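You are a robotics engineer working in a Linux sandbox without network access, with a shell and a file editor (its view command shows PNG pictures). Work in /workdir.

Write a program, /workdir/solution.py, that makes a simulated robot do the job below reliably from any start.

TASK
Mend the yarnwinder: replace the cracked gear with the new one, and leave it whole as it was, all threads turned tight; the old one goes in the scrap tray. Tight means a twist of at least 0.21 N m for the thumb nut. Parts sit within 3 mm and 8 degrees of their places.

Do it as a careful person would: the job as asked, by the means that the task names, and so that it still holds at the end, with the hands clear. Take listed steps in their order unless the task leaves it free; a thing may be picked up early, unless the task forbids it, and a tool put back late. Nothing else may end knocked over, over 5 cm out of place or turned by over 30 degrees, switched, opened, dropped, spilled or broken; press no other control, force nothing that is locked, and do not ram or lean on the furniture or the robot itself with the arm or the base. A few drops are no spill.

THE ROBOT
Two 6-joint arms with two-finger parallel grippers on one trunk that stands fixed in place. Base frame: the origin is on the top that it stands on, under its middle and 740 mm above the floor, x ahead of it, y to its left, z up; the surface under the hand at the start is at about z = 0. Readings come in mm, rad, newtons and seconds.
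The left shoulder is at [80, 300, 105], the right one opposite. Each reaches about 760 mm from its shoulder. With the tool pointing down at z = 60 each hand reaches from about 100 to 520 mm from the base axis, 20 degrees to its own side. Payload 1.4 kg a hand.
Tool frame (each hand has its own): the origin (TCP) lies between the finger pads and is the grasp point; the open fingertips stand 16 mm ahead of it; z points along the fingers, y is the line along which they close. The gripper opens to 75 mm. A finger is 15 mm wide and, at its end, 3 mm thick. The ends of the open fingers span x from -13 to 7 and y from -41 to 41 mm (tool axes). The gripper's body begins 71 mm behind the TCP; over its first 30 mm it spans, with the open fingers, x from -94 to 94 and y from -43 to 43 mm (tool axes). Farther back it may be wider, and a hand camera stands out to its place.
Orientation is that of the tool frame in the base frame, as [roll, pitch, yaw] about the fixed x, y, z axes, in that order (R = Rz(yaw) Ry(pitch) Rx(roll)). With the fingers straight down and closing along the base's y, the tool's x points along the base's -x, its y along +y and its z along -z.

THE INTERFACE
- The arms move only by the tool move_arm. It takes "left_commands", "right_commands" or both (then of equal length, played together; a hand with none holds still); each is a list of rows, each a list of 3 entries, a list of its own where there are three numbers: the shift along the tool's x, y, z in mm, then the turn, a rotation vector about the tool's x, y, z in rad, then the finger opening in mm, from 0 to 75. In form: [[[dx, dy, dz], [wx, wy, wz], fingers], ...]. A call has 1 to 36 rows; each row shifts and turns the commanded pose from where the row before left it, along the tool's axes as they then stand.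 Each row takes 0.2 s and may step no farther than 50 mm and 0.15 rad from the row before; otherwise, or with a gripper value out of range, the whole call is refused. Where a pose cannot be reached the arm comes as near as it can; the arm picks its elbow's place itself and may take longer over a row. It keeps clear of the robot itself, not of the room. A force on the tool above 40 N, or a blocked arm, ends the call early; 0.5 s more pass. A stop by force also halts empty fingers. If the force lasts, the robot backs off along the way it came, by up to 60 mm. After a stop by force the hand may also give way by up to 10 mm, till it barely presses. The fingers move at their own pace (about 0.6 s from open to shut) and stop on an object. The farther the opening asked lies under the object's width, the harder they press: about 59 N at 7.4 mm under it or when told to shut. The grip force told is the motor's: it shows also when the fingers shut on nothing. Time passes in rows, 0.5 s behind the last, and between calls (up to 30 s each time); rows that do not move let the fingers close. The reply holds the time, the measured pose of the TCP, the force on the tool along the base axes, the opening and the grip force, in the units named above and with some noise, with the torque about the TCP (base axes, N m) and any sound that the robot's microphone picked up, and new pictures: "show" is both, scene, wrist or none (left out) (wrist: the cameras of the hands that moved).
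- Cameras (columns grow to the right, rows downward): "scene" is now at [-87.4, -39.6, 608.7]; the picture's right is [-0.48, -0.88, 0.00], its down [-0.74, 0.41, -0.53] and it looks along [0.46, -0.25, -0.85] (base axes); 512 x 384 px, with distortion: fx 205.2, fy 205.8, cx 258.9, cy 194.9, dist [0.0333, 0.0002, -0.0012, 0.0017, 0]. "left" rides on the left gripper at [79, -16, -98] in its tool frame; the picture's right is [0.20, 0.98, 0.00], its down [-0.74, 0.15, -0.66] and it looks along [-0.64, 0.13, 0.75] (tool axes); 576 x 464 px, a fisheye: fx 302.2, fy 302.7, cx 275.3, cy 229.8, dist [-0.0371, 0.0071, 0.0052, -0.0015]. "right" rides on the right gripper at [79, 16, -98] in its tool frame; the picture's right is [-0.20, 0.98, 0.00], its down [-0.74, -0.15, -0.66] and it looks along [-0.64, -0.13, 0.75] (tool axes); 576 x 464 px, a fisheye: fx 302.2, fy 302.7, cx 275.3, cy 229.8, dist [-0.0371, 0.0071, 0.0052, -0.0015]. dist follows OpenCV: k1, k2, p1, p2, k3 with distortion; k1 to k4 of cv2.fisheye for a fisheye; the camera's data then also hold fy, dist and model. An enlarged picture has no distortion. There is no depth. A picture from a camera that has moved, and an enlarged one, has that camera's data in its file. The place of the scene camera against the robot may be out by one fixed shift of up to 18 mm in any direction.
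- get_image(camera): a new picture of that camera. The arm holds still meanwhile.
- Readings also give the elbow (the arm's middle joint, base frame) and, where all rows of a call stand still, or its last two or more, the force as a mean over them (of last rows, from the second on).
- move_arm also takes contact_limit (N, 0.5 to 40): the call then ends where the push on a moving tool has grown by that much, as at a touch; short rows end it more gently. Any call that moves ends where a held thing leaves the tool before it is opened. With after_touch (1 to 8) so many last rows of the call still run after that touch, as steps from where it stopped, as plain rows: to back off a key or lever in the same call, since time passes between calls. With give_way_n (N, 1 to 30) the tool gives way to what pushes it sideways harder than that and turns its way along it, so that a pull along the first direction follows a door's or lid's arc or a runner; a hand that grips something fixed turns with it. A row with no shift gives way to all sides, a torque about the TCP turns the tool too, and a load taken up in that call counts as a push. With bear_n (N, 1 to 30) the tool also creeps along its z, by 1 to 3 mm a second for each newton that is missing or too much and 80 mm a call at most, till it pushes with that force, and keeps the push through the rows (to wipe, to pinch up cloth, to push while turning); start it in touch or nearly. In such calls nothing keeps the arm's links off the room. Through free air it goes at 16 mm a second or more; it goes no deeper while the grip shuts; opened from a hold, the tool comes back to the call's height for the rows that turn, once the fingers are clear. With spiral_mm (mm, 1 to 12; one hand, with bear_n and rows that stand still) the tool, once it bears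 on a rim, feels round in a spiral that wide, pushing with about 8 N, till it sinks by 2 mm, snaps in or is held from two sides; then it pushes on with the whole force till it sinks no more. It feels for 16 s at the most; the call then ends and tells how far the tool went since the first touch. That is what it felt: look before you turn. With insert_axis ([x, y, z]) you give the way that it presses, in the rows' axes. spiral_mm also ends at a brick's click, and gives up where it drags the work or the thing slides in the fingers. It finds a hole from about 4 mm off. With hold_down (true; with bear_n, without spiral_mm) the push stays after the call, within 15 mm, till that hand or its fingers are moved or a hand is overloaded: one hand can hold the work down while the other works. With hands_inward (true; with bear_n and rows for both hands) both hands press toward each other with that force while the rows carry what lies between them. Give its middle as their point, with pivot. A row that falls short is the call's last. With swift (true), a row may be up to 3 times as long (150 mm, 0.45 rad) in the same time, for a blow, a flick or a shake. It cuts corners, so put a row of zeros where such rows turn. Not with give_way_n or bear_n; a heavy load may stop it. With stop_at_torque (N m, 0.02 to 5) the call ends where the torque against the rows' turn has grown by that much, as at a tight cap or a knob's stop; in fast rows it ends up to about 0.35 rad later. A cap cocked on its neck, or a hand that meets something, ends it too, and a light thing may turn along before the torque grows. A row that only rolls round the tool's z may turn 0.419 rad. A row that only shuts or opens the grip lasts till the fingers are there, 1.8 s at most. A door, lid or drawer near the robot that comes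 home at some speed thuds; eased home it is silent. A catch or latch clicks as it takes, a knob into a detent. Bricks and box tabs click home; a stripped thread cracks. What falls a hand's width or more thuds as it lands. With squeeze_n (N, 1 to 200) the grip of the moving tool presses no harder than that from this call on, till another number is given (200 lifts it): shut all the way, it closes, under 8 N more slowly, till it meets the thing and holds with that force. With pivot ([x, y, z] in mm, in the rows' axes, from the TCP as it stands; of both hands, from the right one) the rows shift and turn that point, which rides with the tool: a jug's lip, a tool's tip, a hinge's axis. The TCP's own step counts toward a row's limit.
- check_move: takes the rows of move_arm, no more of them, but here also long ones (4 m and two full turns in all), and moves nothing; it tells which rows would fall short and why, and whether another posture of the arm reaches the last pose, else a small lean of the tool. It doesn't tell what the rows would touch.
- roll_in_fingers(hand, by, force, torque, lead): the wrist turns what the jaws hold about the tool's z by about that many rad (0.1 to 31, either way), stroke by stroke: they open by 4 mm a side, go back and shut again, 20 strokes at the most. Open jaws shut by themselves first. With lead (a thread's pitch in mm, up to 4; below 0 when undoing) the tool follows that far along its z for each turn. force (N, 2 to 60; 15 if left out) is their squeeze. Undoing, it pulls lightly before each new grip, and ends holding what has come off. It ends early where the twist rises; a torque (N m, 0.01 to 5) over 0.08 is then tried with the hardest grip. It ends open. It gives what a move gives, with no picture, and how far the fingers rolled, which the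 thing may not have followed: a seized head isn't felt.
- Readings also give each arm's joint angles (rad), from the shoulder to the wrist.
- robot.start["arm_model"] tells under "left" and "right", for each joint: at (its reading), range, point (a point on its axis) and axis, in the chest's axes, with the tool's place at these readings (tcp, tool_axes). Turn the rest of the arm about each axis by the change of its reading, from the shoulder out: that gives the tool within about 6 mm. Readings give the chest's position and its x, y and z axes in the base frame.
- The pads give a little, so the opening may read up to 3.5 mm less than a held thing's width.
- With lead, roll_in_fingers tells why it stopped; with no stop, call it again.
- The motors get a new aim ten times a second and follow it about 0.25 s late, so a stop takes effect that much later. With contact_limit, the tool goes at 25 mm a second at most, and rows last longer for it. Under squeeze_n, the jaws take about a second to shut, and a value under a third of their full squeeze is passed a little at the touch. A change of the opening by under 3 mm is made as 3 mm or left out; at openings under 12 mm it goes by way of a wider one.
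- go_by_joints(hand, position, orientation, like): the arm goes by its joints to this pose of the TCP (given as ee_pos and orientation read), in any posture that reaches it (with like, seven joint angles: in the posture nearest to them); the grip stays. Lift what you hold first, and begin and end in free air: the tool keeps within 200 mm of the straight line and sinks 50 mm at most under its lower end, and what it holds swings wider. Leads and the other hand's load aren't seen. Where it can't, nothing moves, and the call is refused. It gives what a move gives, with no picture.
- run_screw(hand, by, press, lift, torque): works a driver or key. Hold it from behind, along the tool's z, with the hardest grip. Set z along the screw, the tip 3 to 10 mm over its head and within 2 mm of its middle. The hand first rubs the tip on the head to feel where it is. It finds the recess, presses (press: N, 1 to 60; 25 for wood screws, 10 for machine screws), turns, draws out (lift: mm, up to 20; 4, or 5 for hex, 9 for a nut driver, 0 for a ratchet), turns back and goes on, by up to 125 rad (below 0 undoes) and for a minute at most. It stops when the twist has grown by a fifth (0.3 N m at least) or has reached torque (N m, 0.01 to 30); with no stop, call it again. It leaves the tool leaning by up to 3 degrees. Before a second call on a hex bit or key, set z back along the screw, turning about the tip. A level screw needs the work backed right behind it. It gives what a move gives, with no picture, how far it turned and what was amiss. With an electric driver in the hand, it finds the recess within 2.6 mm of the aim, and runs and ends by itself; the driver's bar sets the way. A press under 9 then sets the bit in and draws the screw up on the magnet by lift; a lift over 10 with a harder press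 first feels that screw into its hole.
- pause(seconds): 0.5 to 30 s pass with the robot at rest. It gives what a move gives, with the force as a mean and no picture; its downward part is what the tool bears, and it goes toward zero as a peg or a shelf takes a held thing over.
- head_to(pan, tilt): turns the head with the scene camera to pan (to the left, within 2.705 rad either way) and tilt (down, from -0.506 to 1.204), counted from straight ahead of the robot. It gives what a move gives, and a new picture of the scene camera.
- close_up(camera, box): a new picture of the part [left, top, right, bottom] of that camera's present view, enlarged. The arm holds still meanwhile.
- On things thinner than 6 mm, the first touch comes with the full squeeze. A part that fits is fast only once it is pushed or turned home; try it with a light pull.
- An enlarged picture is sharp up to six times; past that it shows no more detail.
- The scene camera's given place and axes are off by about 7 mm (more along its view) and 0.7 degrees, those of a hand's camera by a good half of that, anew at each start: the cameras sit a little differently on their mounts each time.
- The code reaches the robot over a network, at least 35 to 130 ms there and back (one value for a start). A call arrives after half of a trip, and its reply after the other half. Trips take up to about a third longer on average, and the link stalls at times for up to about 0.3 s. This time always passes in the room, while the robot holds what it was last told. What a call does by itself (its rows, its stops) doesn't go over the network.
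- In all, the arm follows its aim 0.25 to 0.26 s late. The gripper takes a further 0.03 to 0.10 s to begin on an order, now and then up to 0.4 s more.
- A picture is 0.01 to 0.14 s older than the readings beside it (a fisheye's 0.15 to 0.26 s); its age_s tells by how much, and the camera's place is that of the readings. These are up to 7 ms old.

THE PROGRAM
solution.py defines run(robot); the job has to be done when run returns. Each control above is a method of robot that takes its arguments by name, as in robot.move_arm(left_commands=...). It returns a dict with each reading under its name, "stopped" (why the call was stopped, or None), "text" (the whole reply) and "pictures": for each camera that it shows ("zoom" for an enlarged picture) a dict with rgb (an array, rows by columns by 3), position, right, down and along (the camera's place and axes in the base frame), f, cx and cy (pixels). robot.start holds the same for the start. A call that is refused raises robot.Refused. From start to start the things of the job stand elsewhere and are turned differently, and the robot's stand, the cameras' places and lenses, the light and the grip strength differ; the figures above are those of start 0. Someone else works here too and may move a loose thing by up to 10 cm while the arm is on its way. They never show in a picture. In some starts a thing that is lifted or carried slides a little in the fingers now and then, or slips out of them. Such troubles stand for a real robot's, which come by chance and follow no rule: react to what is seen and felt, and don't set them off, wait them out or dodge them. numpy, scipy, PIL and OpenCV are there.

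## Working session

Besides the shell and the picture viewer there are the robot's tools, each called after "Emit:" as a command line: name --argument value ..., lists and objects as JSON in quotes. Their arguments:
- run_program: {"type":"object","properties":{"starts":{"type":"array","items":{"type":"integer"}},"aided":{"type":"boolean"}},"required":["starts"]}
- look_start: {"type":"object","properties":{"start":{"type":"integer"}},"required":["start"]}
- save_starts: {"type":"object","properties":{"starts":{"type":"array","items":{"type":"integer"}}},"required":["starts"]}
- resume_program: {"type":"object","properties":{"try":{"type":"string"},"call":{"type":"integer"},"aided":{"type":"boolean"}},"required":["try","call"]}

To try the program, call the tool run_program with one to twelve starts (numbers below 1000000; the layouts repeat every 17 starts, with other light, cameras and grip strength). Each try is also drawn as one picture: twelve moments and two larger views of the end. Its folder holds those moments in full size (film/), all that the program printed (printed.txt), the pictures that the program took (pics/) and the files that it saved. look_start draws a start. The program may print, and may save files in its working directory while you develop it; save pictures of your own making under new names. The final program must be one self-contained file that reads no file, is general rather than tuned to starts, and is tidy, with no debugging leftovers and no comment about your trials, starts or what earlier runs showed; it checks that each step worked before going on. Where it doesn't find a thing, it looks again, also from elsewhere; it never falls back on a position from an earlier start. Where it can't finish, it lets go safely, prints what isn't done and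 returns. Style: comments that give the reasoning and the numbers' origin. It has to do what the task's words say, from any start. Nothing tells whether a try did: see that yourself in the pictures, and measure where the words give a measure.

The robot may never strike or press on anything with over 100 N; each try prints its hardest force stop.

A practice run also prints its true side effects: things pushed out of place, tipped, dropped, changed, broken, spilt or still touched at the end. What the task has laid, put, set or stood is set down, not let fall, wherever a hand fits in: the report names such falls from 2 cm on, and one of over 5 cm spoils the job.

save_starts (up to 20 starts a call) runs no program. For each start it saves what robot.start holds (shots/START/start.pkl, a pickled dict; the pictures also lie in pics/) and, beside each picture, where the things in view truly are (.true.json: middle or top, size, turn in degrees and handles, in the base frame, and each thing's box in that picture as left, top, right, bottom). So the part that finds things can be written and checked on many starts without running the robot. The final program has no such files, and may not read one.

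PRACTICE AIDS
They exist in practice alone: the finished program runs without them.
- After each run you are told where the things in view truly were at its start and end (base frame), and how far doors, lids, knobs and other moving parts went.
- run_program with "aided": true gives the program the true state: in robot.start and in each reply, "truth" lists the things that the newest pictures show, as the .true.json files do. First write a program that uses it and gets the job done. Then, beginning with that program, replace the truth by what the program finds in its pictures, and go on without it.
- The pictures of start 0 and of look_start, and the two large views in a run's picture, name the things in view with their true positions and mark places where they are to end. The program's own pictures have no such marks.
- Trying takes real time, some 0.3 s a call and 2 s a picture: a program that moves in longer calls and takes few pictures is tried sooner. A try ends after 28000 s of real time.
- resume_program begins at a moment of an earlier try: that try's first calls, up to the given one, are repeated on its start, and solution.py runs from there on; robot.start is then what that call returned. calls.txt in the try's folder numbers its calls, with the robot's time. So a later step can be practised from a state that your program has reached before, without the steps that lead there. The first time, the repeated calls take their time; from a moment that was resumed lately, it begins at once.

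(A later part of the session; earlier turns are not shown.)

```bash
cd /workdir && cat src/d_parts.py src/e_arm.py
```

```text
# ---------------------------------------------------------------- the winder and the hand

def finger(side):
    """One finger in the tool frame, shut; sections (z, near x, far x, inner y, near and far outer y)."""
    sections = [(15.2, 6.6, -5, 0, 2.7, 2), (-10.3, 6.3, -27.4, 0.5, 7.4, 4), (-54.4, 6.6, -48, 4, 25.5, 10)]
    a, b, c = ([(near, side * inner, z), (far, side * inner, z), (near, side * thick, z), (far, side * thin, z)]
               for z, near, far, inner, thick, thin in sections)
    return Shape([(np.array(a + b), "finger", 1), (np.array(b + c), "finger", 0.5)], spacing=1.0)


FINGERS = {1: finger(1), -1: finger(-1)}
PALM = Shape([(block(-70, 14, -45, 45, -90, -48), "finger", 0)])
# The body as the task gives it, the slab that carries the fingers, the camera, and the wrist on its roll axis.
BODY = np.vstack([skin(block(-94, 94, -43, 43, -101, -71), 14), skin(block(-85, 10, -43, 43, -71, -55), 10),
                  skin(block(60, 105, -40, 40, -135, -90), 20), skin(turned([(45, -100), (45, -230)], -44, 0, 12), 25)])


def hand_skin(opening):
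    return np.vstack([BODY] + [FINGERS[s].skin + (0, s * opening / 2, 0) for s in (1, -1)])


def wheel(material, count, root, z, phase=0.0):
    """A gear wheel of module 3, 10 mm thick from z up. Its teeth are pointed at both ends."""
    full, end = [(-0.5, 2.2), (3.4, 1.9), (6.2, 0.75)], [(-0.5, 1.2), (3.4, 0.8), (6.1, 0.15)]
    sections = [(root + r, w, z + h) for outline, heights in ((full, (1.4, 8.6)), (end, (0, 10)))
                for r, w in outline for h in heights]
    return [(piece, material, 1) for piece in [turned([(root, z), (root, z + 10)], sides=48)] + teeth(count, sections, phase)]


def shaft(material, radius, z):
    """A round hub from z up, and on it the hexagon of 16 mm that drives the crank or the cone."""
    return [(turned([(radius, z), (radius, 48.7), (radius - 1.2, 50)]), material, 1),
            (turned([(9.24, 50), (9.24, 62), (7.5, 64)], sides=6, phase=30 * DEG), material, 0.5)]


def big_gear(material):
    return Shape(wheel(material, 24, 32.3, 0) + shaft(material, 12, 10),
                 bulk=[turned([(38.5, 0), (38.5, 10)]), turned([(12, 10), (12, 50)]), turned([(9.3, 50), (9.3, 64)])])


# Each part stands on its foot at z = 0. In the winder's frame the bar runs along y and the crank points along -x.
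STUD_Y, GEAR_Y, PINION_Y = 125.0, 52.0, -45.4
PLATE = block(-52, 52, -150, 150, -0.4, 18, 1.75)
PINS = ([turned([(9, 18), (9, 56)], 0, y) for y in (STUD_Y, -STUD_Y)]
        + [turned([(3.9, foot), (3.9, top - 1.6), (2.9, top)], 0, y, 16)
           for y, foot, top in ((STUD_Y, 56, 86), (-STUD_Y, 56, 86), (GEAR_Y, 18, 94), (0, 18, 67.3))])
YARN_GUIDE = [turned([(1.5, 18), (1.5, 105)], 45, -86.7, 8),
              carry(pose((45, -86.7, 116), (0, 90 * DEG, 0)), turned([(11, -1.5), (11, 1.5)], sides=12))]
BASE = Shape([(PLATE, "beech", 1)]
             + [(turned([(3.8, 18), (3.8, 18.6), (2.3, 19.8)], x, y, 16), "steel", 1) for x in (38, -38) for y in (135, -135)]
             + [(turned([(9.1, 18), (9.1, 18.5)], 0, y), "brass", 0) for y in (GEAR_Y, 0)]
             + [(piece, "steel", 0.3) for piece in PINS] + [(piece, "steel", 0) for piece in YARN_GUIDE],
             bulk=[PLATE] + PINS + YARN_GUIDE)
BAR = Shape([(block(-21, 21, -143, 143, 0, 11, 0.4), "walnut", 1)],
            [(0, y, 11, r) for y, r in ((STUD_Y, 4.7), (GEAR_Y, 12.8), (0, 4.7), (PINION_Y, 11), (-STUD_Y, 4.7))])
FLUTE = [(r - bevel, w, z) for r, w in ((14.8, 0.4), (13.5, 2.7)) for bevel, z in ((0.6, 5), (0, 5.6), (0, 14.4), (0.6, 15))]
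NUT = Shape([(piece, "brass", 1) for piece in teeth(16, FLUTE)]
            + [(turned([(13.5, 5), (13.5, 15)]), "brass", 0), (turned([(9, 0), (9, 5)]), "brass", 0)],
            bulk=[turned([(9, 0), (9, 5)]), turned([(14.8, 5), (14.8, 15)])], spacing=1.2)
CONE = Shape([(turned([(40, 0), (40, 3.4)], sides=48), "green", 1), (turned([(20.5, 3.4), (14.5, 82.3), (12.5, 84.3)]), "green", 1)])
CAP = Shape([(turned([(10.9, 0), (10.9, 11.8), (8.4, 14.6)]), "black", 1)], spacing=1.2)
CRANK = Shape([(turned([(15, 0), (15, 14)]), "red", 1), (block(-47.6, 0, -7.6, 7.6, 0, 7, 0.6), "red", 1),
               (turned([(7.9, 7), (7.9, 37.5), (5, 42.4)], -40.3, 0, 24), "knob", 1)])
OLD_GEAR, NEW_GEAR = big_gear("ochre"), big_gear("orange")
DOUBLE = Shape(wheel("blue", 20, 26.2, 12) + [(turned([(9.8, 22), (9.8, 35)]), "blue", 1), (turned([(15, 0), (15, 12)]), "blue", 0)],
               bulk=[turned([(17.4, 0), (17.4, 12)]), turned([(32.4, 12), (32.4, 22)]), turned([(9.8, 22), (9.8, 35)])])
PINION = Shape(wheel("black", 10, 11, 12, 18 * DEG) + shaft("black", 10.1, 0),
               bulk=[turned([(17.3, 12), (17.3, 22)]), turned([(10.1, 0), (10.1, 64)])])
TRAY = Shape([(block(-65, 65, -75, 75, 0, 4), "slate", 1)]
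             + [(block(x - 2, x + 2, -75, 75, 0, 28), "slate", 1) for x in (-63, 63)]
             + [(block(-65, 65, y - 2, y + 2, 0, 28), "slate", 1) for y in (-73, 73)])
LEAFLET = Shape([(block(0, 3, -210, 210, 0, 298), "table", 1)])
LEAN = pose(turn=(0, 27.5 * DEG, 0))
STAND = Shape([(turned([(55, 0), (55, 600)], 10, 0, 12), "finger", 0)]
              + [(block(28, 100, y - 103, y + 103, 0, 8), "finger", 0) for y in (300, -300)]
              + [(turned([(55, 0), (55, 170)], 65, y, 12), "finger", 0) for y in (300, -300)])


# ---------------------------------------------------------------- one arm

class Chain:
    """An arm's kinematics from robot.start["arm_model"], for many postures at once."""

    def __init__(self, start, side):
        model = start["arm_model"][side]
        chest = pose(start["chest position"])
        chest[:3, :3] = np.array(start["chest axes"]).T
        self.real = np.flatnonzero(np.linalg.norm(model["axis"], axis=1) > 0.5)
        self.zero, self.range = np.array(model["at"])[self.real], np.array(model["range"])[self.real]
        self.point = carry(chest, np.array(model["point"])[self.real])
        self.axis = unit(np.array(model["axis"])[self.real] @ chest[:3, :3].T)
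        self.tool = pose(model["tcp"])
        self.tool[:3, :3] = Rotation.from_matrix(np.array(model["tool_axes"]).T).as_matrix()
        self.tool = chest @ self.tool

    def forward(self, q):
        """Tool poses, their Jacobians, and the pose of each link relative to the start."""
        T = np.tile(np.eye(4), (len(q), 1, 1))
        links, axes, points = [], [], []
        for i, (axis, point) in enumerate(zip(self.axis, self.point)):
            axes.append(T[:, :3, :3] @ axis)
            points.append(T[:, :3, :3] @ point + T[:, :3, 3])
            K, angle = np.cross(np.eye(3), axis), (q[:, i] - self.zero[i])[:, None, None]
            joint = np.tile(np.eye(4), (len(q), 1, 1))
            joint[:, :3, :3] += np.sin(angle) * K + (1 - np.cos(angle)) * (K @ K)
            joint[:, :3, 3] = point - joint[:, :3, :3] @ point
            T = T @ joint
            links.append(T)
        T = T @ self.tool
        axes, points = np.stack(axes, 1), np.stack(points, 1)
        J = np.concatenate([np.cross(axes, T[:, None, :3, 3] - points), axes], 2)
        return T, J.transpose(0, 2, 1), links

    def solve(self, goals):
        """Joint angles for tool poses, and how far (rad) each posture is from its nearest joint limit."""
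        goals = np.asarray(goals).reshape(-1, 4, 4)
        q = np.tile(self.zero, (len(goals), 1))
        wrist = goals[:, :3] @ inv(self.tool) @ np.r_[self.point[5], 1] - self.point[0]
        swing = np.arctan2(wrist[:, 1], wrist[:, 0])
        q[:, 0] = swing * self.axis[0, 2]
        q[:, 5] = wrap(np.arctan2(-goals[:, 0, 1], goals[:, 1, 1]) - swing) * np.sign(self.axis[5, 2])
        lever = np.array([1, 1, 1, 200, 200, 200.0])
        for _ in range(14):
            T, J, _ = self.forward(q)
            turn = Rotation.from_matrix(goals[:, :3, :3] @ T[:, :3, :3].transpose(0, 2, 1)).as_rotvec()
            error, J = np.c_[goals[:, :3, 3] - T[:, :3, 3], turn] * lever, J * lever[:, None]
            if np.abs(error).max() < 0.05:
                break
            Jt = J.transpose(0, 2, 1)
            step = np.linalg.solve(Jt @ J + 50 * np.eye(6), Jt @ error[..., None])[..., 0]
            q += step / np.maximum(1, np.abs(step).max(1, keepdims=True) / 0.5)
        room = np.minimum(q - self.range[:, 0], self.range[:, 1] - q)
        # The arm is stretched straight at an elbow reading of 0.25 or so, and is of no use near there.
        room[:, 2] -= 0.4
        return q, np.where(np.abs(error).max(1) < 0.5, room.min(1), -1.0)


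class Drift:
    """Learns where the tool truly is, against its reading, from sightings of the winder.

    The error is a Gaussian process over the joint angles: fixed errors of the arm's foot, links and
    joint zeros, a part that bends smoothly with the posture, and play, which fades as the arm travels.
    """

    def __init__(self, chain):
        self.chain = chain
        self.seen, self.errors, self.noise, self.gram = [], [], [], np.zeros((0, 0))

    def _describe(self, q, travel):
        (T,), (J,), links = self.chain.forward(q[None])

        def rigid(link, point, shift, turn):
            R, arm = link[:3, :3], T[:3, 3] - carry(link, point)
            columns = np.block([[R, np.cross(R.T, arm).T], [np.zeros((3, 3)), R]])
            return columns * np.r_[np.ones(3) * shift, np.ones(3) * turn * DEG]

        # The foot's share includes the error of the winder's place as the scene camera gave it.
        fixed = [rigid(np.eye(4), self.chain.point[0], (12, 12, 3), (0.7, 0.7, 1.0)), J * 2 * DEG]
        fixed += [rigid(link[0], point, 1.0, 0.3) for link, point in zip(links, self.chain.point)]
        return q, travel, np.hstack(fixed), J * DEG

    @staticmethod
    def _kernel(many, one):
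        q, travel, fixed, J = (np.array(column) for column in zip(*many))
        apart = (q - one[0]) ** 2
        bend = 1.5 ** 2 * np.exp(-0.5 * apart / 1.2 ** 2) + 0.5 ** 2 * np.exp(-0.5 * apart.sum(1, keepdims=True) / 0.8 ** 2)
        fade = np.exp(-np.abs(travel - one[1]) / 80)[:, None]
        K = fixed @ one[2].T + (J * (bend + 0.08 ** 2 * fade)[:, None]) @ one[3].T
        return (K + fade[..., None] * spread(0.2, 0.05)).reshape(-1, 6)

    def add(self, q, travel, error, noise):
        one = self._describe(q, travel)
        self.seen.append(one)
        self.errors.append(error)
        column = self._kernel(self.seen, one)
        column[-6:] += noise
        self.gram = np.block([[self.gram, column[:-6]], [column.T]])
        self.factor = cho_factor(self.gram)
        self.weights = cho_solve(self.factor, np.concatenate(self.errors))

    def error(self, q, travel):
        if not self.seen:
            return np.zeros(6)
        return self._kernel(self.seen, self._describe(q, travel)).T @ self.weights

    def doubt(self, q, travel):
        one = self._describe(q, travel)
        own = self._kernel([one], one)
        if not self.seen:
            return own
        k = self._kernel(self.seen, one)
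        return own - k.T @ cho_solve(self.factor, k)


def eased(rows):
    """Shares of a way that would take so many rows at full speed, starting and ending gently."""
    count = max(1, int(np.ceil(rows)) + 2 * (rows > 0.5))
    speed = np.minimum(1, np.minimum(np.arange(count) + 0.7, count - 0.5 - np.arange(count)) / 2)
    return np.cumsum(speed) / speed.sum()


class Arm:
    """Moves one hand in true coordinates. The robot does not tell its commanded pose, so that is tracked."""

    def __init__(self, robot, side):
        self.robot, self.side = robot, side
        self.chain = Chain(robot.start, side)
        self.drift = Drift(self.chain)
        self.travel, self.read = 0.0, None
        self.take(robot.start)
        self.command, self.opening = self.read.copy(), 75.0
        self.parked = False
        self.held, self.hold = None, None  # the part in the fingers, and its pose in the tool frame
        self.mount = inv(self.read) @ Picture(robot.start["pictures"][side]).read

    def take(self, reply):
        """Keeps the readings of a reply."""
        self.reply = reply
        read = pose(reply[self.side + "_ee_pos"])
        read[:3, :3] = Rotation.from_euler("xyz", reply[self.side + "_orientation"]).as_matrix()
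        if self.read is not None:
            self.travel += self.length(read, self.read)
        self.read = read
        self.q = np.array(reply[self.side + "_joint angles"])[self.chain.real]
        self.width = reply[self.side + "_width"]
        self.force = np.array(reply.get(self.side + "_mean force", reply[self.side + "_ft_force"]))
        self.moment = np.array(reply[self.side + "_moment"])

    @staticmethod
    def length(A, B):
        """A distance between poses that counts a turn at a lever of 100 mm."""
        return np.linalg.norm(gap(A, B) * [1, 1, 1, 100, 100, 100])

    def bearing(self, point):
        """The direction of a point from the arm's foot."""
        return np.arctan2(*(point - self.chain.point[0])[1::-1])

    @property
    def tool(self):
        """Where the tool truly is."""
        return nudged(self.read, self.drift.error(self.q, self.travel))

    def reading_for(self, T):
        """What the arm would read with its tool truly at T."""
        read, travel = T, self.travel + self.length(T, self.tool)
        for _ in range(2):
            read = nudged(T, -self.drift.error(self.chain.solve(read)[0][0], travel))
        return read

    def send(self, commands, rest=2, **options):
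        """Plays commanded poses (or a new opening) one a row, then still rows. False if the arm was stopped."""
        rows = []
        for T in list(commands) + [None] * rest:
            step = np.eye(4)
            if np.ndim(T):
                step, self.command = inv(self.command) @ T, pose(T[:3, 3], rotvec(T))
            elif T is not None:
                self.opening = T
            rows.append([step[:3, 3].tolist(), rotvec(step).tolist(), float(self.opening)])
        for i in range(0, len(rows), 36):
            self.take(self.robot.move_arm(**{self.side + "_commands": rows[i:i + 36]}, **options))
            if self.reply["stopped"] or "out of reach" in self.reply["text"]:
                self.command = self.read.copy()
                return False
        return True

    def glide(self, commands, pace=30.0, **options):
        """Runs to each commanded pose at `pace` mm a row, easing in and out so that no corner is cut."""
        rows = []
        for start, end in zip([self.command] + commands, commands):
            step = gap(end, start)
            # A row may turn by 0.15 rad; 0.11 leaves room for the easing.
            rows += [nudged(start, step * share)
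                     for share in eased(max(np.linalg.norm(step[:3]) / pace, np.linalg.norm(step[3:]) / 0.11))]
        return self.send(rows, **options)

    def go(self, poses, pace=30.0, **options):
        """Moves the tool through true poses in free air."""
        done = self.glide([self.reading_for(T) for T in poses], pace, **options)
        # What is left between command and reading is friction, which changes, and sag, which stays.
        self.command = nudged(self.command, 0.6 * gap(self.read, self.command))
        return done

    def offset(self, step):
        """The command for a true step from here; what friction or a touch holds back stays as it is."""
        goal = self.reading_for(nudged(self.tool, np.r_[step, np.zeros(6 - len(step))]))
        return nudged(self.command, gap(goal, self.reading_for(self.tool)))

    def shift(self, step, pace=10.0, **options):
        return self.glide([self.offset(step)], pace, **options)

    def settle(self, T, within=0.6, tries=4):
        """Corrects the command until the tool lies at T; friction leaves it 1 to 2 mm off at first."""
        for _ in range(tries):
            error = gap(T, self.tool)
            if np.linalg.norm(error * [1, 1, 0.4, 0, 0, 0]) < within and np.linalg.norm(error[3:]) < 0.8 * DEG:
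                return
            if not self.shift(error * [0.8, 0.8, 0.8, 0.5, 0.5, 0.5], rest=1):
                return

    def bear(self, force, commands=(), rest=2, **options):
        """Presses straight down with a force while the commands play."""
        self.send(commands, rest, bear_n=force, insert_axis=(-self.tool[2, :3]).tolist(), **options)
        self.command = self.read.copy()

    def grip(self, opening, **options):
        return self.send([opening], rest=2, **options)

    def picture(self, box=None):
        return snap(self.robot, self.side, box)

    def hand_shapes(self):
        """The fingers and the palm in the hand camera's frame."""
        T = inv(self.mount)
        return [(FINGERS[s], T @ pose((0, s * self.width / 2, 0))) for s in (1, -1)] + [(PALM, T)]


def snap(robot, camera, box=None):
    if box is None:
        return Picture(robot.get_image(camera=camera)["pictures"][camera])
    return Picture(robot.close_up(camera=camera, box=[int(v) for v in box])["pictures"]["zoom"])


def hand_pose(point, yaw, pitch=0.0):
    """The tool pose with the middle of the fingertips at point, leaning its fingers forward by pitch."""
    return upright(*point, yaw) @ pose(turn=(0, np.pi - pitch, 0)) @ pose((-1, 0, -15.2))
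```

```bash
cd /workdir && cat src/f_plan.py src/g_job.py
```

```text
# ---------------------------------------------------------------- keeping clear

AMPLE = 30.0  # more room than this makes no difference
YAWS = np.arange(-180, 180, 10) * DEG


class Trouble(Exception):
    """A step went wrong; the text says how."""


class Thing:
    def __init__(self, name, shape, T):
        self.name, self.shape, self.pose = name, shape, T


def clearance(poses, points, things):
    """For each tool pose: the least distance from points that ride with the tool to the things."""
    P = points @ poses[:, :3, :3].transpose(0, 2, 1) + poses[:, None, :3, 3]
    room = np.full(len(poses), AMPLE)
    x, y, z = np.moveaxis(P, -1, 0)
    for thing in things:
        corners = carry(thing.pose, thing.shape.corners)
        low, high = corners.min(0) - AMPLE, corners.max(0) + AMPLE
        near = np.nonzero((z < high[2]) & (x > low[0]) & (x < high[0]) & (y > low[1]) & (y < high[1]))
        np.minimum.at(room, near[0], thing.shape.distance(carry(inv(thing.pose), P[near])))
    return room


def lowest(poses, points):
    return (poses[:, 2, :3] @ points.T).min(1) + poses[:, 2, 3]


def route(arm, goal, things, points, level=False):
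    """Corner poses of a clear way to the goal: the shortest of a lazily checked road map, with a fine for
    tight places. With level, the tool only turns about the vertical on the way."""
    start, rng = arm.tool, np.random.default_rng(0)
    ends = np.array([start, goal])
    errors = [gap(start, arm.read), gap(goal, arm.reading_for(goal))]

    def judge(poses):
        """Room to the things and the table, and the joints' room (rad)."""
        apart = np.linalg.norm(poses[:, None, :3, 3] - ends[:, :3, 3], axis=2) + 1e-6
        joints = arm.chain.solve(nudged_all(poses, -(apart[:, ::-1] / apart.sum(1, keepdims=True)) @ errors))[1]
        return np.minimum(clearance(poses, points, things), lowest(poses, points)), joints

    climb = goal[2, 3] - start[2, 3]
    nodes = [raised(T, max(0, up) + height) for T, up in zip(ends, (climb, -climb)) for height in (1, 10, 25, 50, 90)]
    nodes += [raised(T, 20) for T in ends]
    for k in range(90):
        T, share = ends[k % 2], rng.random() ** 2 * (1 if k % 2 == 0 else -1) % 1
        p = start[:3, 3] + share * (goal - start)[:3, 3] + rng.normal(0, 15 + k, 3) * (1, 1, 0)
        p[2] = rng.uniform(ends[:, 2, 3].min(), 230)
        swing = wrap(arm.bearing(p) - arm.bearing(T[:3, 3])) + rng.normal(0, 0.005 * k)
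        lean = pose(turn=(0, 0 if level else -rng.uniform(0, 30) * DEG, 0))
        nodes.append(upright(*p, swing) @ pose(-T[:3, 3]) @ T @ lean)
    room, joints = judge(np.array(nodes))
    nodes = np.concatenate([ends, np.array(nodes)[(room > 10) & (joints > 0.05)]])
    room, joints = judge(ends)
    least_room, least_joints = min(6, room.min() - 1.5), min(0.02, joints.min() - 0.01)

    flat = np.c_[nodes[:, :3, 3], 70 * nodes[:, :3, :3].reshape(-1, 9)]
    length = np.linalg.norm(flat[:, None] - flat, axis=2)
    cost, checked = 1.4 * length + 60, np.zeros(length.shape, bool)
    for attempt in range(120):
        # Toward the end, only ways that are known to be clear are left.
        total, before = dijkstra(np.where(checked | (attempt < 119), cost, np.inf), indices=1, return_predecessors=True)
        if np.isinf(total[0]):
            break
        path = [0]
        while path[-1] != 1:
            path.append(before[path[-1]])
        fresh = [(a, b) for a, b in zip(path, path[1:]) if not checked[a, b]]
        if not fresh:
            return list(nodes[path[1:]])
        for a, b in fresh:
            shares = np.linspace(0, 1, int(length[a, b] / 8) + 2)
            room, joints = judge(nudged_all(nodes[a], np.outer(shares, gap(nodes[b], nodes[a]))))
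            fine = 12 * (np.maximum(0, 1 - room / 22) ** 2).mean()
            clear = room.min() > least_room and joints.min() > least_joints
            cost[a, b] = cost[b, a] = length[a, b] * (1 + fine) + 60 if clear else np.inf
            checked[a, b] = checked[b, a] = True
    raise Trouble("there is no clear way for the %s hand" % arm.side)


# ---------------------------------------------------------------- handling parts

LEANS = np.array([0, 10, 20, 30, 40]) * DEG
FULL_TURN = 2 * np.pi
PITCH = 1.25  # of the studs' thread
THREAD = 7.5  # how far a nut rises before it is free
# With this lean the wrist is right over the fingertips, so turning about them leaves the big joints still.
NUT_LEAN = 12 * DEG


class Slipped(Trouble):
    """The fingers are empty, or did not get the part."""


class Part(Thing):
    """A loose part. The fingertips take it `low` above its foot, across `width`. It fits its seat again after
    turning by `period` (0: any turn), and meets the winder when its foot is down at `entry`."""

    def __init__(self, name, shape, seat, width, low, period, entry, squeeze=22):
        super().__init__(name, shape, seat)
        self.seat, self.width, self.low, self.period, self.entry = seat, width, low, period, entry
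        self.squeeze, self.seated, self.spot = squeeze, True, None
        self.height = shape.corners[:, 2].max()
        self.wide = width + (11 if shape is NUT else 16)  # the opening for taking it

    def grasp(self, yaw, lean=0.0):
        """The tool's pose in the part's frame; a leaning fingertip's corner hangs lower."""
        return hand_pose((0, 0, self.low + 5.8 * np.sin(lean)), yaw, lean) @ pose((2.5 * (self.shape is NUT), 0, 0))

    def grasps(self, leans=LEANS):
        yaws = np.array([90, -90]) * DEG if self.shape is BAR else YAWS
        grasps = np.array([self.grasp(yaw, lean) for lean in leans for yaw in yaws])
        points = hand_skin(self.wide)
        return grasps[clearance(grasps, points[points[:, 2] < 5], [Thing("", self.shape, np.eye(4))]) > 3]

    def turned_about(self, T, period):
        return np.array([T @ upright(yaw=a) for a in np.arange(0, FULL_TURN - 0.01, period or 30 * DEG)])


class Job:
    def __init__(self, robot):
        self.robot = robot
        self.arms = [Arm(robot, side) for side in ("right", "left")]
        self.fixed = [Thing("stand", STAND, np.eye(4))]
        self.parts = {}

    def lay_out(self, W):
        self.base = Thing("winder", BASE, W)
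        self.pinion = Thing("cone pinion", PINION, W @ upright(0, PINION_Y, 20))
        self.fixed += [self.base, self.pinion]
        for name, shape, y, z, *handling in (
                ("yarn cone", CONE, PINION_Y, 70, 37, 25, 0, 84),
                ("axle cap", CAP, GEAR_Y, 85, 22, 2.5, 0, 94, 45),
                ("crank", CRANK, GEAR_Y, 70, 30, 2, FULL_TURN, 94),
                ("left nut", NUT, STUD_Y, 66.8, 29.5, 5, 0, 86),
                ("right nut", NUT, -STUD_Y, 66.8, 29.5, 5, 0, 86),
                ("bridge bar", BAR, 0, 56, 42, 2, FULL_TURN, 94, 30),
                ("double gear", DOUBLE, 0, 20, 19.6, 24, 0, 72),
                ("cracked gear", OLD_GEAR, GEAR_Y, 20, 24, 28, 0, 94)):
            self.parts[name] = Part(name, shape, W @ upright(0, y, z), *handling)

    def things(self, but=None):
        held = [arm.held for arm in self.arms]
        return [t for t in self.fixed + list(self.parts.values()) if t is not but and t not in held]

    def around(self, part):
        """What is in the way of a part: seated parts that come off before it are gone by then."""
        order = list(self.parts.values())
        gone = [p for p in order[:order.index(part)] if p.seated and part.seated]
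        return [t for t in self.things(part) if t not in gone]

    # ------------------------------------------------------------ looking

    def calibrate(self, arm):
        """Finds where the camera sits on the hand, from the fingers."""
        pictures, hand = [arm.picture(), arm.picture([150, 110, 400, 330])], arm.hand_shapes()
        fit = Fit(pictures, hand[:2], hand[2:], inv(arm.mount), spread(3.5, 0.2)).search().refine()
        if fit.quality < 0.6:
            raise Trouble("the %s camera does not show its fingers" % arm.side)
        arm.mount = arm.mount @ inv(fit.motion())

    def view(self, arm, things):
        if arm.held:
            arm.held.pose = arm.tool @ arm.hold
        camera = inv(arm.tool @ arm.mount)
        return [(t.shape, camera @ t.pose) for t in things]

    def cover(self, arm, but=()):
        """All that may hide something from the hand's camera."""
        things = [t for t in self.things() + [arm.held] if t and t not in but and t.shape is not STAND]
        return self.view(arm, things) + arm.hand_shapes()

    def pictures(self, arm, thing=None):
        """A picture from the hand, and an enlarged one of the thing."""
        pictures = [arm.picture()]
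        if thing:
            (shape, T), = self.view(arm, [thing])
            px = np.clip(pictures[0].project(carry(T, shape.corners)), 0, pictures[0].size)
            half = np.clip(np.ptp(px, axis=0).max() / 2 + 25, 70, 140)
            middle = np.clip((px.min(0) + px.max(0)) / 2, half, pictures[0].size - half)
            pictures.append(arm.picture([*(middle - half), *(middle + half)]))
        return pictures

    def sight(self, arm, pictures):
        """Learns from the winder, if it shows, where the hand truly is."""
        tool, doubt = arm.tool, arm.drift.doubt(arm.q, arm.travel)
        seated = [p for p in self.things() if getattr(p, "seated", False)]
        group = [self.base] + [p for p in seated if p.shape is BAR or not arm.drift.seen and p.shape in (NUT, CONE, CAP)]
        camera = inv(tool @ arm.mount)
        fit = Fit(pictures, self.view(arm, group), self.cover(arm, group), camera @ pose(tool[:3, 3]), 2 * doubt + spread(0.7, 0.2))
        fit.search().refine()
        if fit.quality < 0.6 or fit.length < 50:
            return False
        noise = np.linalg.inv(fit.information + np.linalg.inv(spread(300, 60)))
        tool = inv(fit.motion(noise @ fit.pull) @ camera) @ inv(arm.mount)
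        arm.drift.add(arm.q, arm.travel, gap(tool, arm.read), noise)
        return True

    def locate(self, arm, pictures, part, doubt):
        """Fits a part's pose to the pictures; doubt is about its foot, in its own axes or, held, in the tool's."""
        group = self.view(arm, [part])
        about = part.pose.copy()
        if arm.held is part:
            about = arm.tool @ pose((0, 0, 10))
        if part.shape in TOOTH:
            axis = about[:3, :3].T @ part.pose[:3, 2]
            lever = np.r_[np.cross(axis, about[:3, :3].T @ (about - part.pose)[:3, 3]), axis]
            doubt = doubt + np.outer(lever, lever) * (TOOTH[part.shape] / 3) ** 2
        fit = Fit(pictures, group, self.cover(arm, [part]), inv(arm.tool @ arm.mount) @ about, doubt).search().refine()
        if fit.quality > 0.6:
            part.pose = about @ pose(fit.step[:3], fit.step[3:]) @ inv(about) @ part.pose
            if arm.held is part:
                arm.hold = inv(arm.tool) @ part.pose
        return fit.quality > 0.6

    def look(self, arm, part=None, doubt=None, close=False):
        pictures = self.pictures(arm, part if close else None)
        self.sight(arm, pictures)
        return part is None or self.locate(arm, pictures, part, doubt)

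    def look_at_held(self, arm, close=True):
        """Finds how the part sits in the fingers. It can only have slid along them or tipped between them."""
        self.check_hold(arm)
        pictures = self.pictures(arm, arm.held if close else None)
        self.sight(arm, pictures)
        if not any(self.locate(arm, pictures, arm.held, doubt)
                   for doubt in (spread((1, 0.7, 1), (1, 2, 1.5)), spread((4, 1, 5), (2, 14, 4)))):
            raise Trouble("the %s does not show in the fingers as it should" % arm.held.name)

    # ------------------------------------------------------------ planning

    def rate(self, arm, part, tools, rise, things):
        """How good each tool pose is for taking or leaving the part and rising from there; below 0 is no use."""
        rating = np.full(len(tools), -1.0)
        swing = np.abs(wrap(np.arctan2(-tools[:, 0, 1], tools[:, 1, 1]) - arm.bearing(tools[0, :3, 3])))
        i = np.flatnonzero(swing < 115 * DEG)
        if len(i):
            error = arm.drift.error(arm.chain.solve(tools[swing.argmin()])[0][0], np.inf)
            joints = arm.chain.solve(nudged_all(np.r_[tools[i], raised(tools[i], rise)], -error))[1].reshape(2, -1).min(0)
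            i, joints = i[joints > 0.04], joints[joints > 0.04]
        if len(i):
            points = hand_skin(part.wide)
            # The fingertips are placed more exactly than the rest of the hand, and may come nearer.
            room = np.minimum.reduce([clearance(tools[i], points[points[:, 2] < 0], things) - 2,
                                      clearance(tools[i], points[points[:, 2] >= 0], things) + 5, lowest(tools[i], BODY) - 5])
            lean = np.arccos(np.clip(-tools[i, 2, 2], -1, 1))
            rating[i] = np.where(room > 3, 15 + np.minimum(room, 16) + 60 * np.minimum(joints, 0.2)
                                 - 3 * swing[i] - 8 * np.abs(lean - 10 * DEG), -1)
        return rating

    def rise(self, part, T):
        """How far a part standing at T has to rise to be clear."""
        return part.entry + 9 - T[2, 3] if np.linalg.norm((T - part.seat)[:2, 3]) < 20 else 40

    def best_place(self, arm, part, grasp, places, things):
        """The rating of the best of some poses to leave the part in, and that pose."""
        rating = self.rate(arm, part, places @ grasp, self.rise(part, places[0]), things)
        return rating.max(), places[rating.argmax()]

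    def best_grasp(self, arm, part, places, things, leans=LEANS):
        """The rating of the best grasp for bringing the part into one of some poses, and that grasp."""
        grasps = part.grasps(leans)
        first = self.rate(arm, part, part.pose @ grasps, self.rise(part, part.pose), self.around(part))
        best, tried = (-1.0, None), []
        for k in np.argsort(-first):
            if first[k] <= max(0, best[0] + 0.5):
                break
            # Where the part may end turned any way, only the lean tells the grasps apart.
            if len(places) < 12 or round(grasps[k][2, 2], 3) not in tried:
                value = min(first[k], self.best_place(arm, part, grasps[k], places, things)[0])
                tried.append(round(grasps[k][2, 2], 3))
                best = max(best, (value, grasps[k]), key=lambda pair: pair[0])
        return best

    def spots(self, arms, part, things):
        """Free places on the table that these arms may reach, the handiest first, with their cost."""
        grid = np.array([(x, y, 0) for x in range(80, 440, 12) for y in range(-600, 601, 12)], float)
        reach = np.array([np.linalg.norm((grid - arm.chain.point[0])[:, :2], axis=1) for arm in arms])
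        grid = grid[(reach.min(0) > 160) & (reach.max(0) < 480)]
        # The bar and the crank are tried in several directions; the rest is round.
        turns = np.arange(-90, 91, 22.5) * DEG if part.period == FULL_TURN else [0]
        steps = np.array([[*p, 0, 0, turn + yaw_of(part.seat)] for turn in turns for p in grid])
        places = poses_of(steps)
        room = clearance(places, part.shape.footprint, things)
        behind = np.maximum(0, carry(inv(self.base.pose), steps[:, :3])[:, 0])
        cost = (np.linalg.norm((places - part.seat)[:, :2, 3], axis=1) + 40 * np.abs(steps[:, 5] - yaw_of(part.seat))
                - 4 * room + behind) / 40
        chosen = []
        for k in np.argsort(cost):
            if room[k] > 18 and all(Arm.length(places[k], T) > 28 for T in chosen):
                chosen.append(places[k])
                yield cost[k], part.turned_about(places[k], FULL_TURN if len(turns) > 1 else 0)

    def taken(self, part):
        """All that stands about, and the parts that have a place kept for them as if they stood there."""
        return self.things(part) + [Thing(p.name, p.shape, p.spot) for p in self.parts.values()
                                    if p is not part and p.spot is not None and p.seated]

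    def plan_aside(self, part):
        """The arm, the grasp and the place on the table for a part."""
        best, things = (-np.inf,), self.taken(part)
        for arm in self.arms:
            most = self.best_grasp(arm, part, part.pose[None], self.around(part))[0]
            for count, (cost, places) in enumerate(self.spots([arm], part, things) if most > 0 else ()):
                cost += 2 * arm.parked
                if most - cost < best[0] + 4 or count > 40:
                    break
                value, grasp = self.best_grasp(arm, part, places, things)
                if value > 0 and value - cost > best[0]:
                    best = value - cost, arm, grasp, places
        if len(best) == 1:
            raise Trouble("there is no room to lay the %s aside" % part.name)
        return best[1:]

    # ------------------------------------------------------------ moving

    def travel(self, arm, goal, parking=False):
        other = self.arms[1 - self.arms.index(arm)]
        if not other.parked and not parking:
            self.park(other)
        points = hand_skin(arm.held.width if arm.held else arm.opening)
        if arm.held:
            points = np.vstack([points, carry(arm.hold, arm.held.shape.skin)])
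        way = route(arm, goal, self.things(), points, level=bool(arm.held))
        arm.parked = parking
        if not arm.go(way):
            self.check_hold(arm)
            raise Trouble("the %s arm was stopped: %s" % (arm.side, arm.reply["stopped"]))

    def park(self, arm):
        out = 50 * DEG * np.sign(arm.chain.point[0][1])
        self.travel(arm, hand_pose(arm.chain.point[0] * (1, 1, 0) + (220 * np.cos(out), 220 * np.sin(out), 140), out, 10 * DEG), parking=True)

    def check_hold(self, arm):
        part = arm.held
        if part and not 0.6 * part.width < arm.width < part.width + 5:
            arm.held = None
            raise Slipped("the %s slipped out of the fingers" % part.name)

    def reach_for(self, arm, part, grasp):
        """Brings the open fingers round the part, going by what the hand's camera shows."""
        arm.opening = 75
        self.travel(arm, raised(part.pose @ grasp, self.rise(part, part.pose)))
        turn = 3 * (part.period == FULL_TURN)
        doubt = spread(0.5, (0.3, 0.3, turn)) if part.seated else spread((5, 5, 2), (0.7, 0.7, turn))
        before = part.pose
        if not self.look(arm, part, doubt) and not part.seated:
            raise Slipped("the %s is not where it was" % part.name)
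        arm.opening = part.wide
        arm.go([raised(self.as_planned(part, before) @ grasp, 14)], 15)
        self.look(arm, part, doubt / 4, close=True)
        arm.go([self.as_planned(part, before) @ grasp], 8)
        arm.settle(self.as_planned(part, before) @ grasp, 1.0, 3)

    @staticmethod
    def as_planned(part, before):
        """The part's pose, but turned as it was thought to be where that is all the same to the fingers."""
        return part.pose if part.period else part.pose @ upright(yaw=yaw_of(inv(part.pose) @ before))

    def close_on(self, arm, part):
        arm.grip(0, squeeze_n=part.squeeze)
        arm.held, arm.hold = part, inv(arm.tool) @ part.pose
        # The fingers centre it.
        arm.hold[1, 3] -= carry(arm.hold, (0, 0, part.low))[1]
        self.check_hold(arm)

    def lift(self, arm, part):
        part.seated = False
        arm.shift([0, 0, self.rise(part, arm.tool @ arm.hold) + 2], 6)
        self.look_at_held(arm)

    def set_down(self, arm, part, places):
        value, place = self.best_place(arm, part, inv(arm.hold), places, self.things())
        if value < 0:
            raise Trouble("the %s cannot be set down there" % part.name)
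        self.travel(arm, raised(place @ inv(arm.hold), 40))
        self.look_at_held(arm, close=False)
        arm.go([raised(place @ inv(arm.hold), 7)], 10)
        arm.shift([0, 0, -16], 2, rest=0, contact_limit=5)
        self.check_hold(arm)
        self.let_go(arm)
        part.pose = upright(*part.pose[:2, 3], place[2, 3], yaw_of(part.pose))
        if not self.look(arm, part, spread((2, 2, 1.5), (0.5, 0.5, 3 * bool(part.period)))):
            raise Slipped("the %s did not stay where it was set" % part.name)

    def set_aside(self, arm, part, first=()):
        """Sets the held part on the best free place that there is a way to."""
        things = self.taken(part)
        rated = [(self.best_place(arm, part, inv(arm.hold), places, things)[0], cost, places)
                 for _, (cost, places) in zip(range(30), self.spots([arm], part, things))]
        for places in list(first) + [r[2] for r in sorted(rated, key=lambda r: r[1] - r[0]) if r[0] > 0][:6]:
            try:
                return self.set_down(arm, part, places)
            except Trouble:
                if not arm.held:
                    raise
        raise Trouble("there is no place to set the %s down" % part.name)

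    def let_go(self, arm):
        part, arm.held = arm.held, None
        part.pose = arm.tool @ arm.hold
        arm.grip(part.wide)
        arm.go([raised(arm.tool, min(40, part.height - part.low + 15))], 10)
        arm.opening = 75

    # ------------------------------------------------------------ fitting parts

    def above_seat(self, arm):
        return (arm.tool @ arm.hold - arm.held.seat)[2, 3]

    def wiggle(self, arm, radius, twist, turns=2):
        """Commands that circle round the present one and twist the held part to and fro."""
        axis = (arm.read @ arm.hold)[:3, 3]
        angles = np.arange(1, 8 * turns + 1) * FULL_TURN / 8
        sizes = np.minimum(1, np.minimum(angles, angles[-1] - angles) / 2)
        return [upright(*(axis + size * radius * np.array([np.cos(a), np.sin(a), 0])), size * twist * np.sin(a / 2))
                @ pose(-axis) @ arm.command for a, size in zip(angles, sizes)]

    def fit_on(self, arm, part, rests=0.0):
        """Lowers the held part on to its axle or studs till it is down to `rests` above its seat."""
        value, seat = self.best_place(arm, part, inv(arm.hold), part.turned_about(part.seat, part.period), self.things())
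        if value < 0:
            raise Trouble("the %s cannot be brought to its seat as it is held" % part.name)
        over = raised(seat, part.entry - seat[2, 3])
        self.travel(arm, raised(over, 10) @ inv(arm.hold))
        for height in (6, 3):
            planned = arm.tool @ arm.hold
            self.look_at_held(arm)
            # Finding the teeth elsewhere is no reason to turn the hand.
            over = over if part.period else over @ upright(yaw=yaw_of(inv(planned) @ part.pose))
            arm.settle(raised(over, height) @ inv(arm.hold))
        for attempt in range(12):
            before = np.inf
            while rests + 1.5 < self.above_seat(arm) < before - 1.5:
                before = self.above_seat(arm)
                arm.bear(4, rest=int(min(30, 3 + (before - rests) / 3)))
                self.check_hold(arm)
                if self.above_seat(arm) > rests + 1.5:
                    arm.bear(4, self.wiggle(arm, 2 + attempt / 4, (1.5 if part.shape is BAR else 12) * DEG))
                    self.check_hold(arm)
            if self.above_seat(arm) < rests + 1.5:
                return
            arm.shift([0, 0, 4], rest=0)
            arm.shift([0, 0, 0, 0, 0, 0 if part.shape is BAR else (-1) ** attempt * (attempt + 1) * 7 * DEG], rest=0)
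        raise Trouble("the %s does not go down to its seat" % part.name)

    # ------------------------------------------------------------ the nuts

    def plan_strokes(self, nut):
        """The arm that can swing its hand farthest round the nut, and the ends of that swing."""
        best = (0,)
        for arm in self.arms:
            yaws = arm.bearing(nut.seat[:3, 3]) + np.arange(-105, 106, 5) * DEG
            tools = np.array([upright(*nut.seat[:3, 3]) @ nut.grasp(yaw, NUT_LEAN) for yaw in yaws])
            rating = self.rate(arm, nut, tools, self.rise(nut, nut.seat), self.things(nut))
            for run in np.split(np.arange(len(yaws)), np.flatnonzero(rating < 22)):
                run = run[rating[run] >= 22]
                if len(run) > 8 and rating[run].sum() * (1 - 0.1 * arm.parked) > best[0]:
                    best = rating[run].sum() * (1 - 0.1 * arm.parked), arm, yaws[run[0]], yaws[run[-1]]
        if len(best) == 1:
            raise Trouble("no hand can turn the %s" % nut.name)
        return best[1:]

    def at_nut(self, nut, yaw, height):
        return upright(*nut.seat[:2, 3], nut.seat[2, 3] + height) @ nut.grasp(yaw, NUT_LEAN)

    def swing(self, arm, nut, start, end, height, lead=0.0, pace=0.3):
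        """Commands that turn the hand round the stud from one yaw to another, following the thread."""
        return [arm.reading_for(self.at_nut(nut, yaw, np.clip(height + lead * (yaw - start) / FULL_TURN, 0, max(height, THREAD))))
                for yaw in start + (end - start) * eased(abs(end - start) / pace)]

    def straddle(self, arm, nut, first, last, height):
        """Learns the hand's true place over the whole swing, then lowers the open fingers round the nut."""
        arm.opening = nut.wide
        self.travel(arm, self.at_nut(nut, last, 26))
        for a, b in ((last, last), (last, (first + last) / 2), ((first + last) / 2, first)):
            if a != b:
                arm.go([self.at_nut(nut, yaw, 26) for yaw in np.linspace(a, b, 3)[1:]])
            self.look(arm)
        arm.go([self.at_nut(nut, first, height + 12)], 8)
        self.look(arm)
        arm.go([self.at_nut(nut, first, height)], 6)

    def stroke(self, arm, commands, **options):
        if not arm.send(commands, rest=1, swift=True, **options):
            raise Trouble("the %s arm was stopped at a nut: %s" % (arm.side, arm.reply["stopped"]))

    def unscrew(self, nut):
        """Undoes a nut, and ends holding it on top of its thread."""
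        arm, first, last = self.plan_strokes(nut)
        self.straddle(arm, nut, first, last, 0)
        risen = 0.0
        while risen < 2 * THREAD:
            self.stroke(arm, [nut.width - 7] + self.swing(arm, nut, first, last, min(risen, THREAD), PITCH), squeeze_n=200)
            risen += PITCH * (last - first) / FULL_TURN
            nut.pose = raised(nut.seat, min(risen, THREAD))
            if risen > THREAD - 0.5:
                hold, before = inv(arm.tool) @ nut.pose, arm.tool[2, 3]
                arm.shift([0, 0, 7], 4)
                if arm.tool[2, 3] - before > 4:
                    arm.held, arm.hold = nut, hold
                    return arm
                arm.shift([0, 0, -7], 4, rest=0)
            self.stroke(arm, [nut.wide] + self.swing(arm, nut, last, first, min(risen, THREAD)))
        raise Trouble("the %s does not come off" % nut.name)


TOOTH = {NUT: FULL_TURN / 16, OLD_GEAR: FULL_TURN / 24, NEW_GEAR: FULL_TURN / 24, DOUBLE: FULL_TURN / 20}
```

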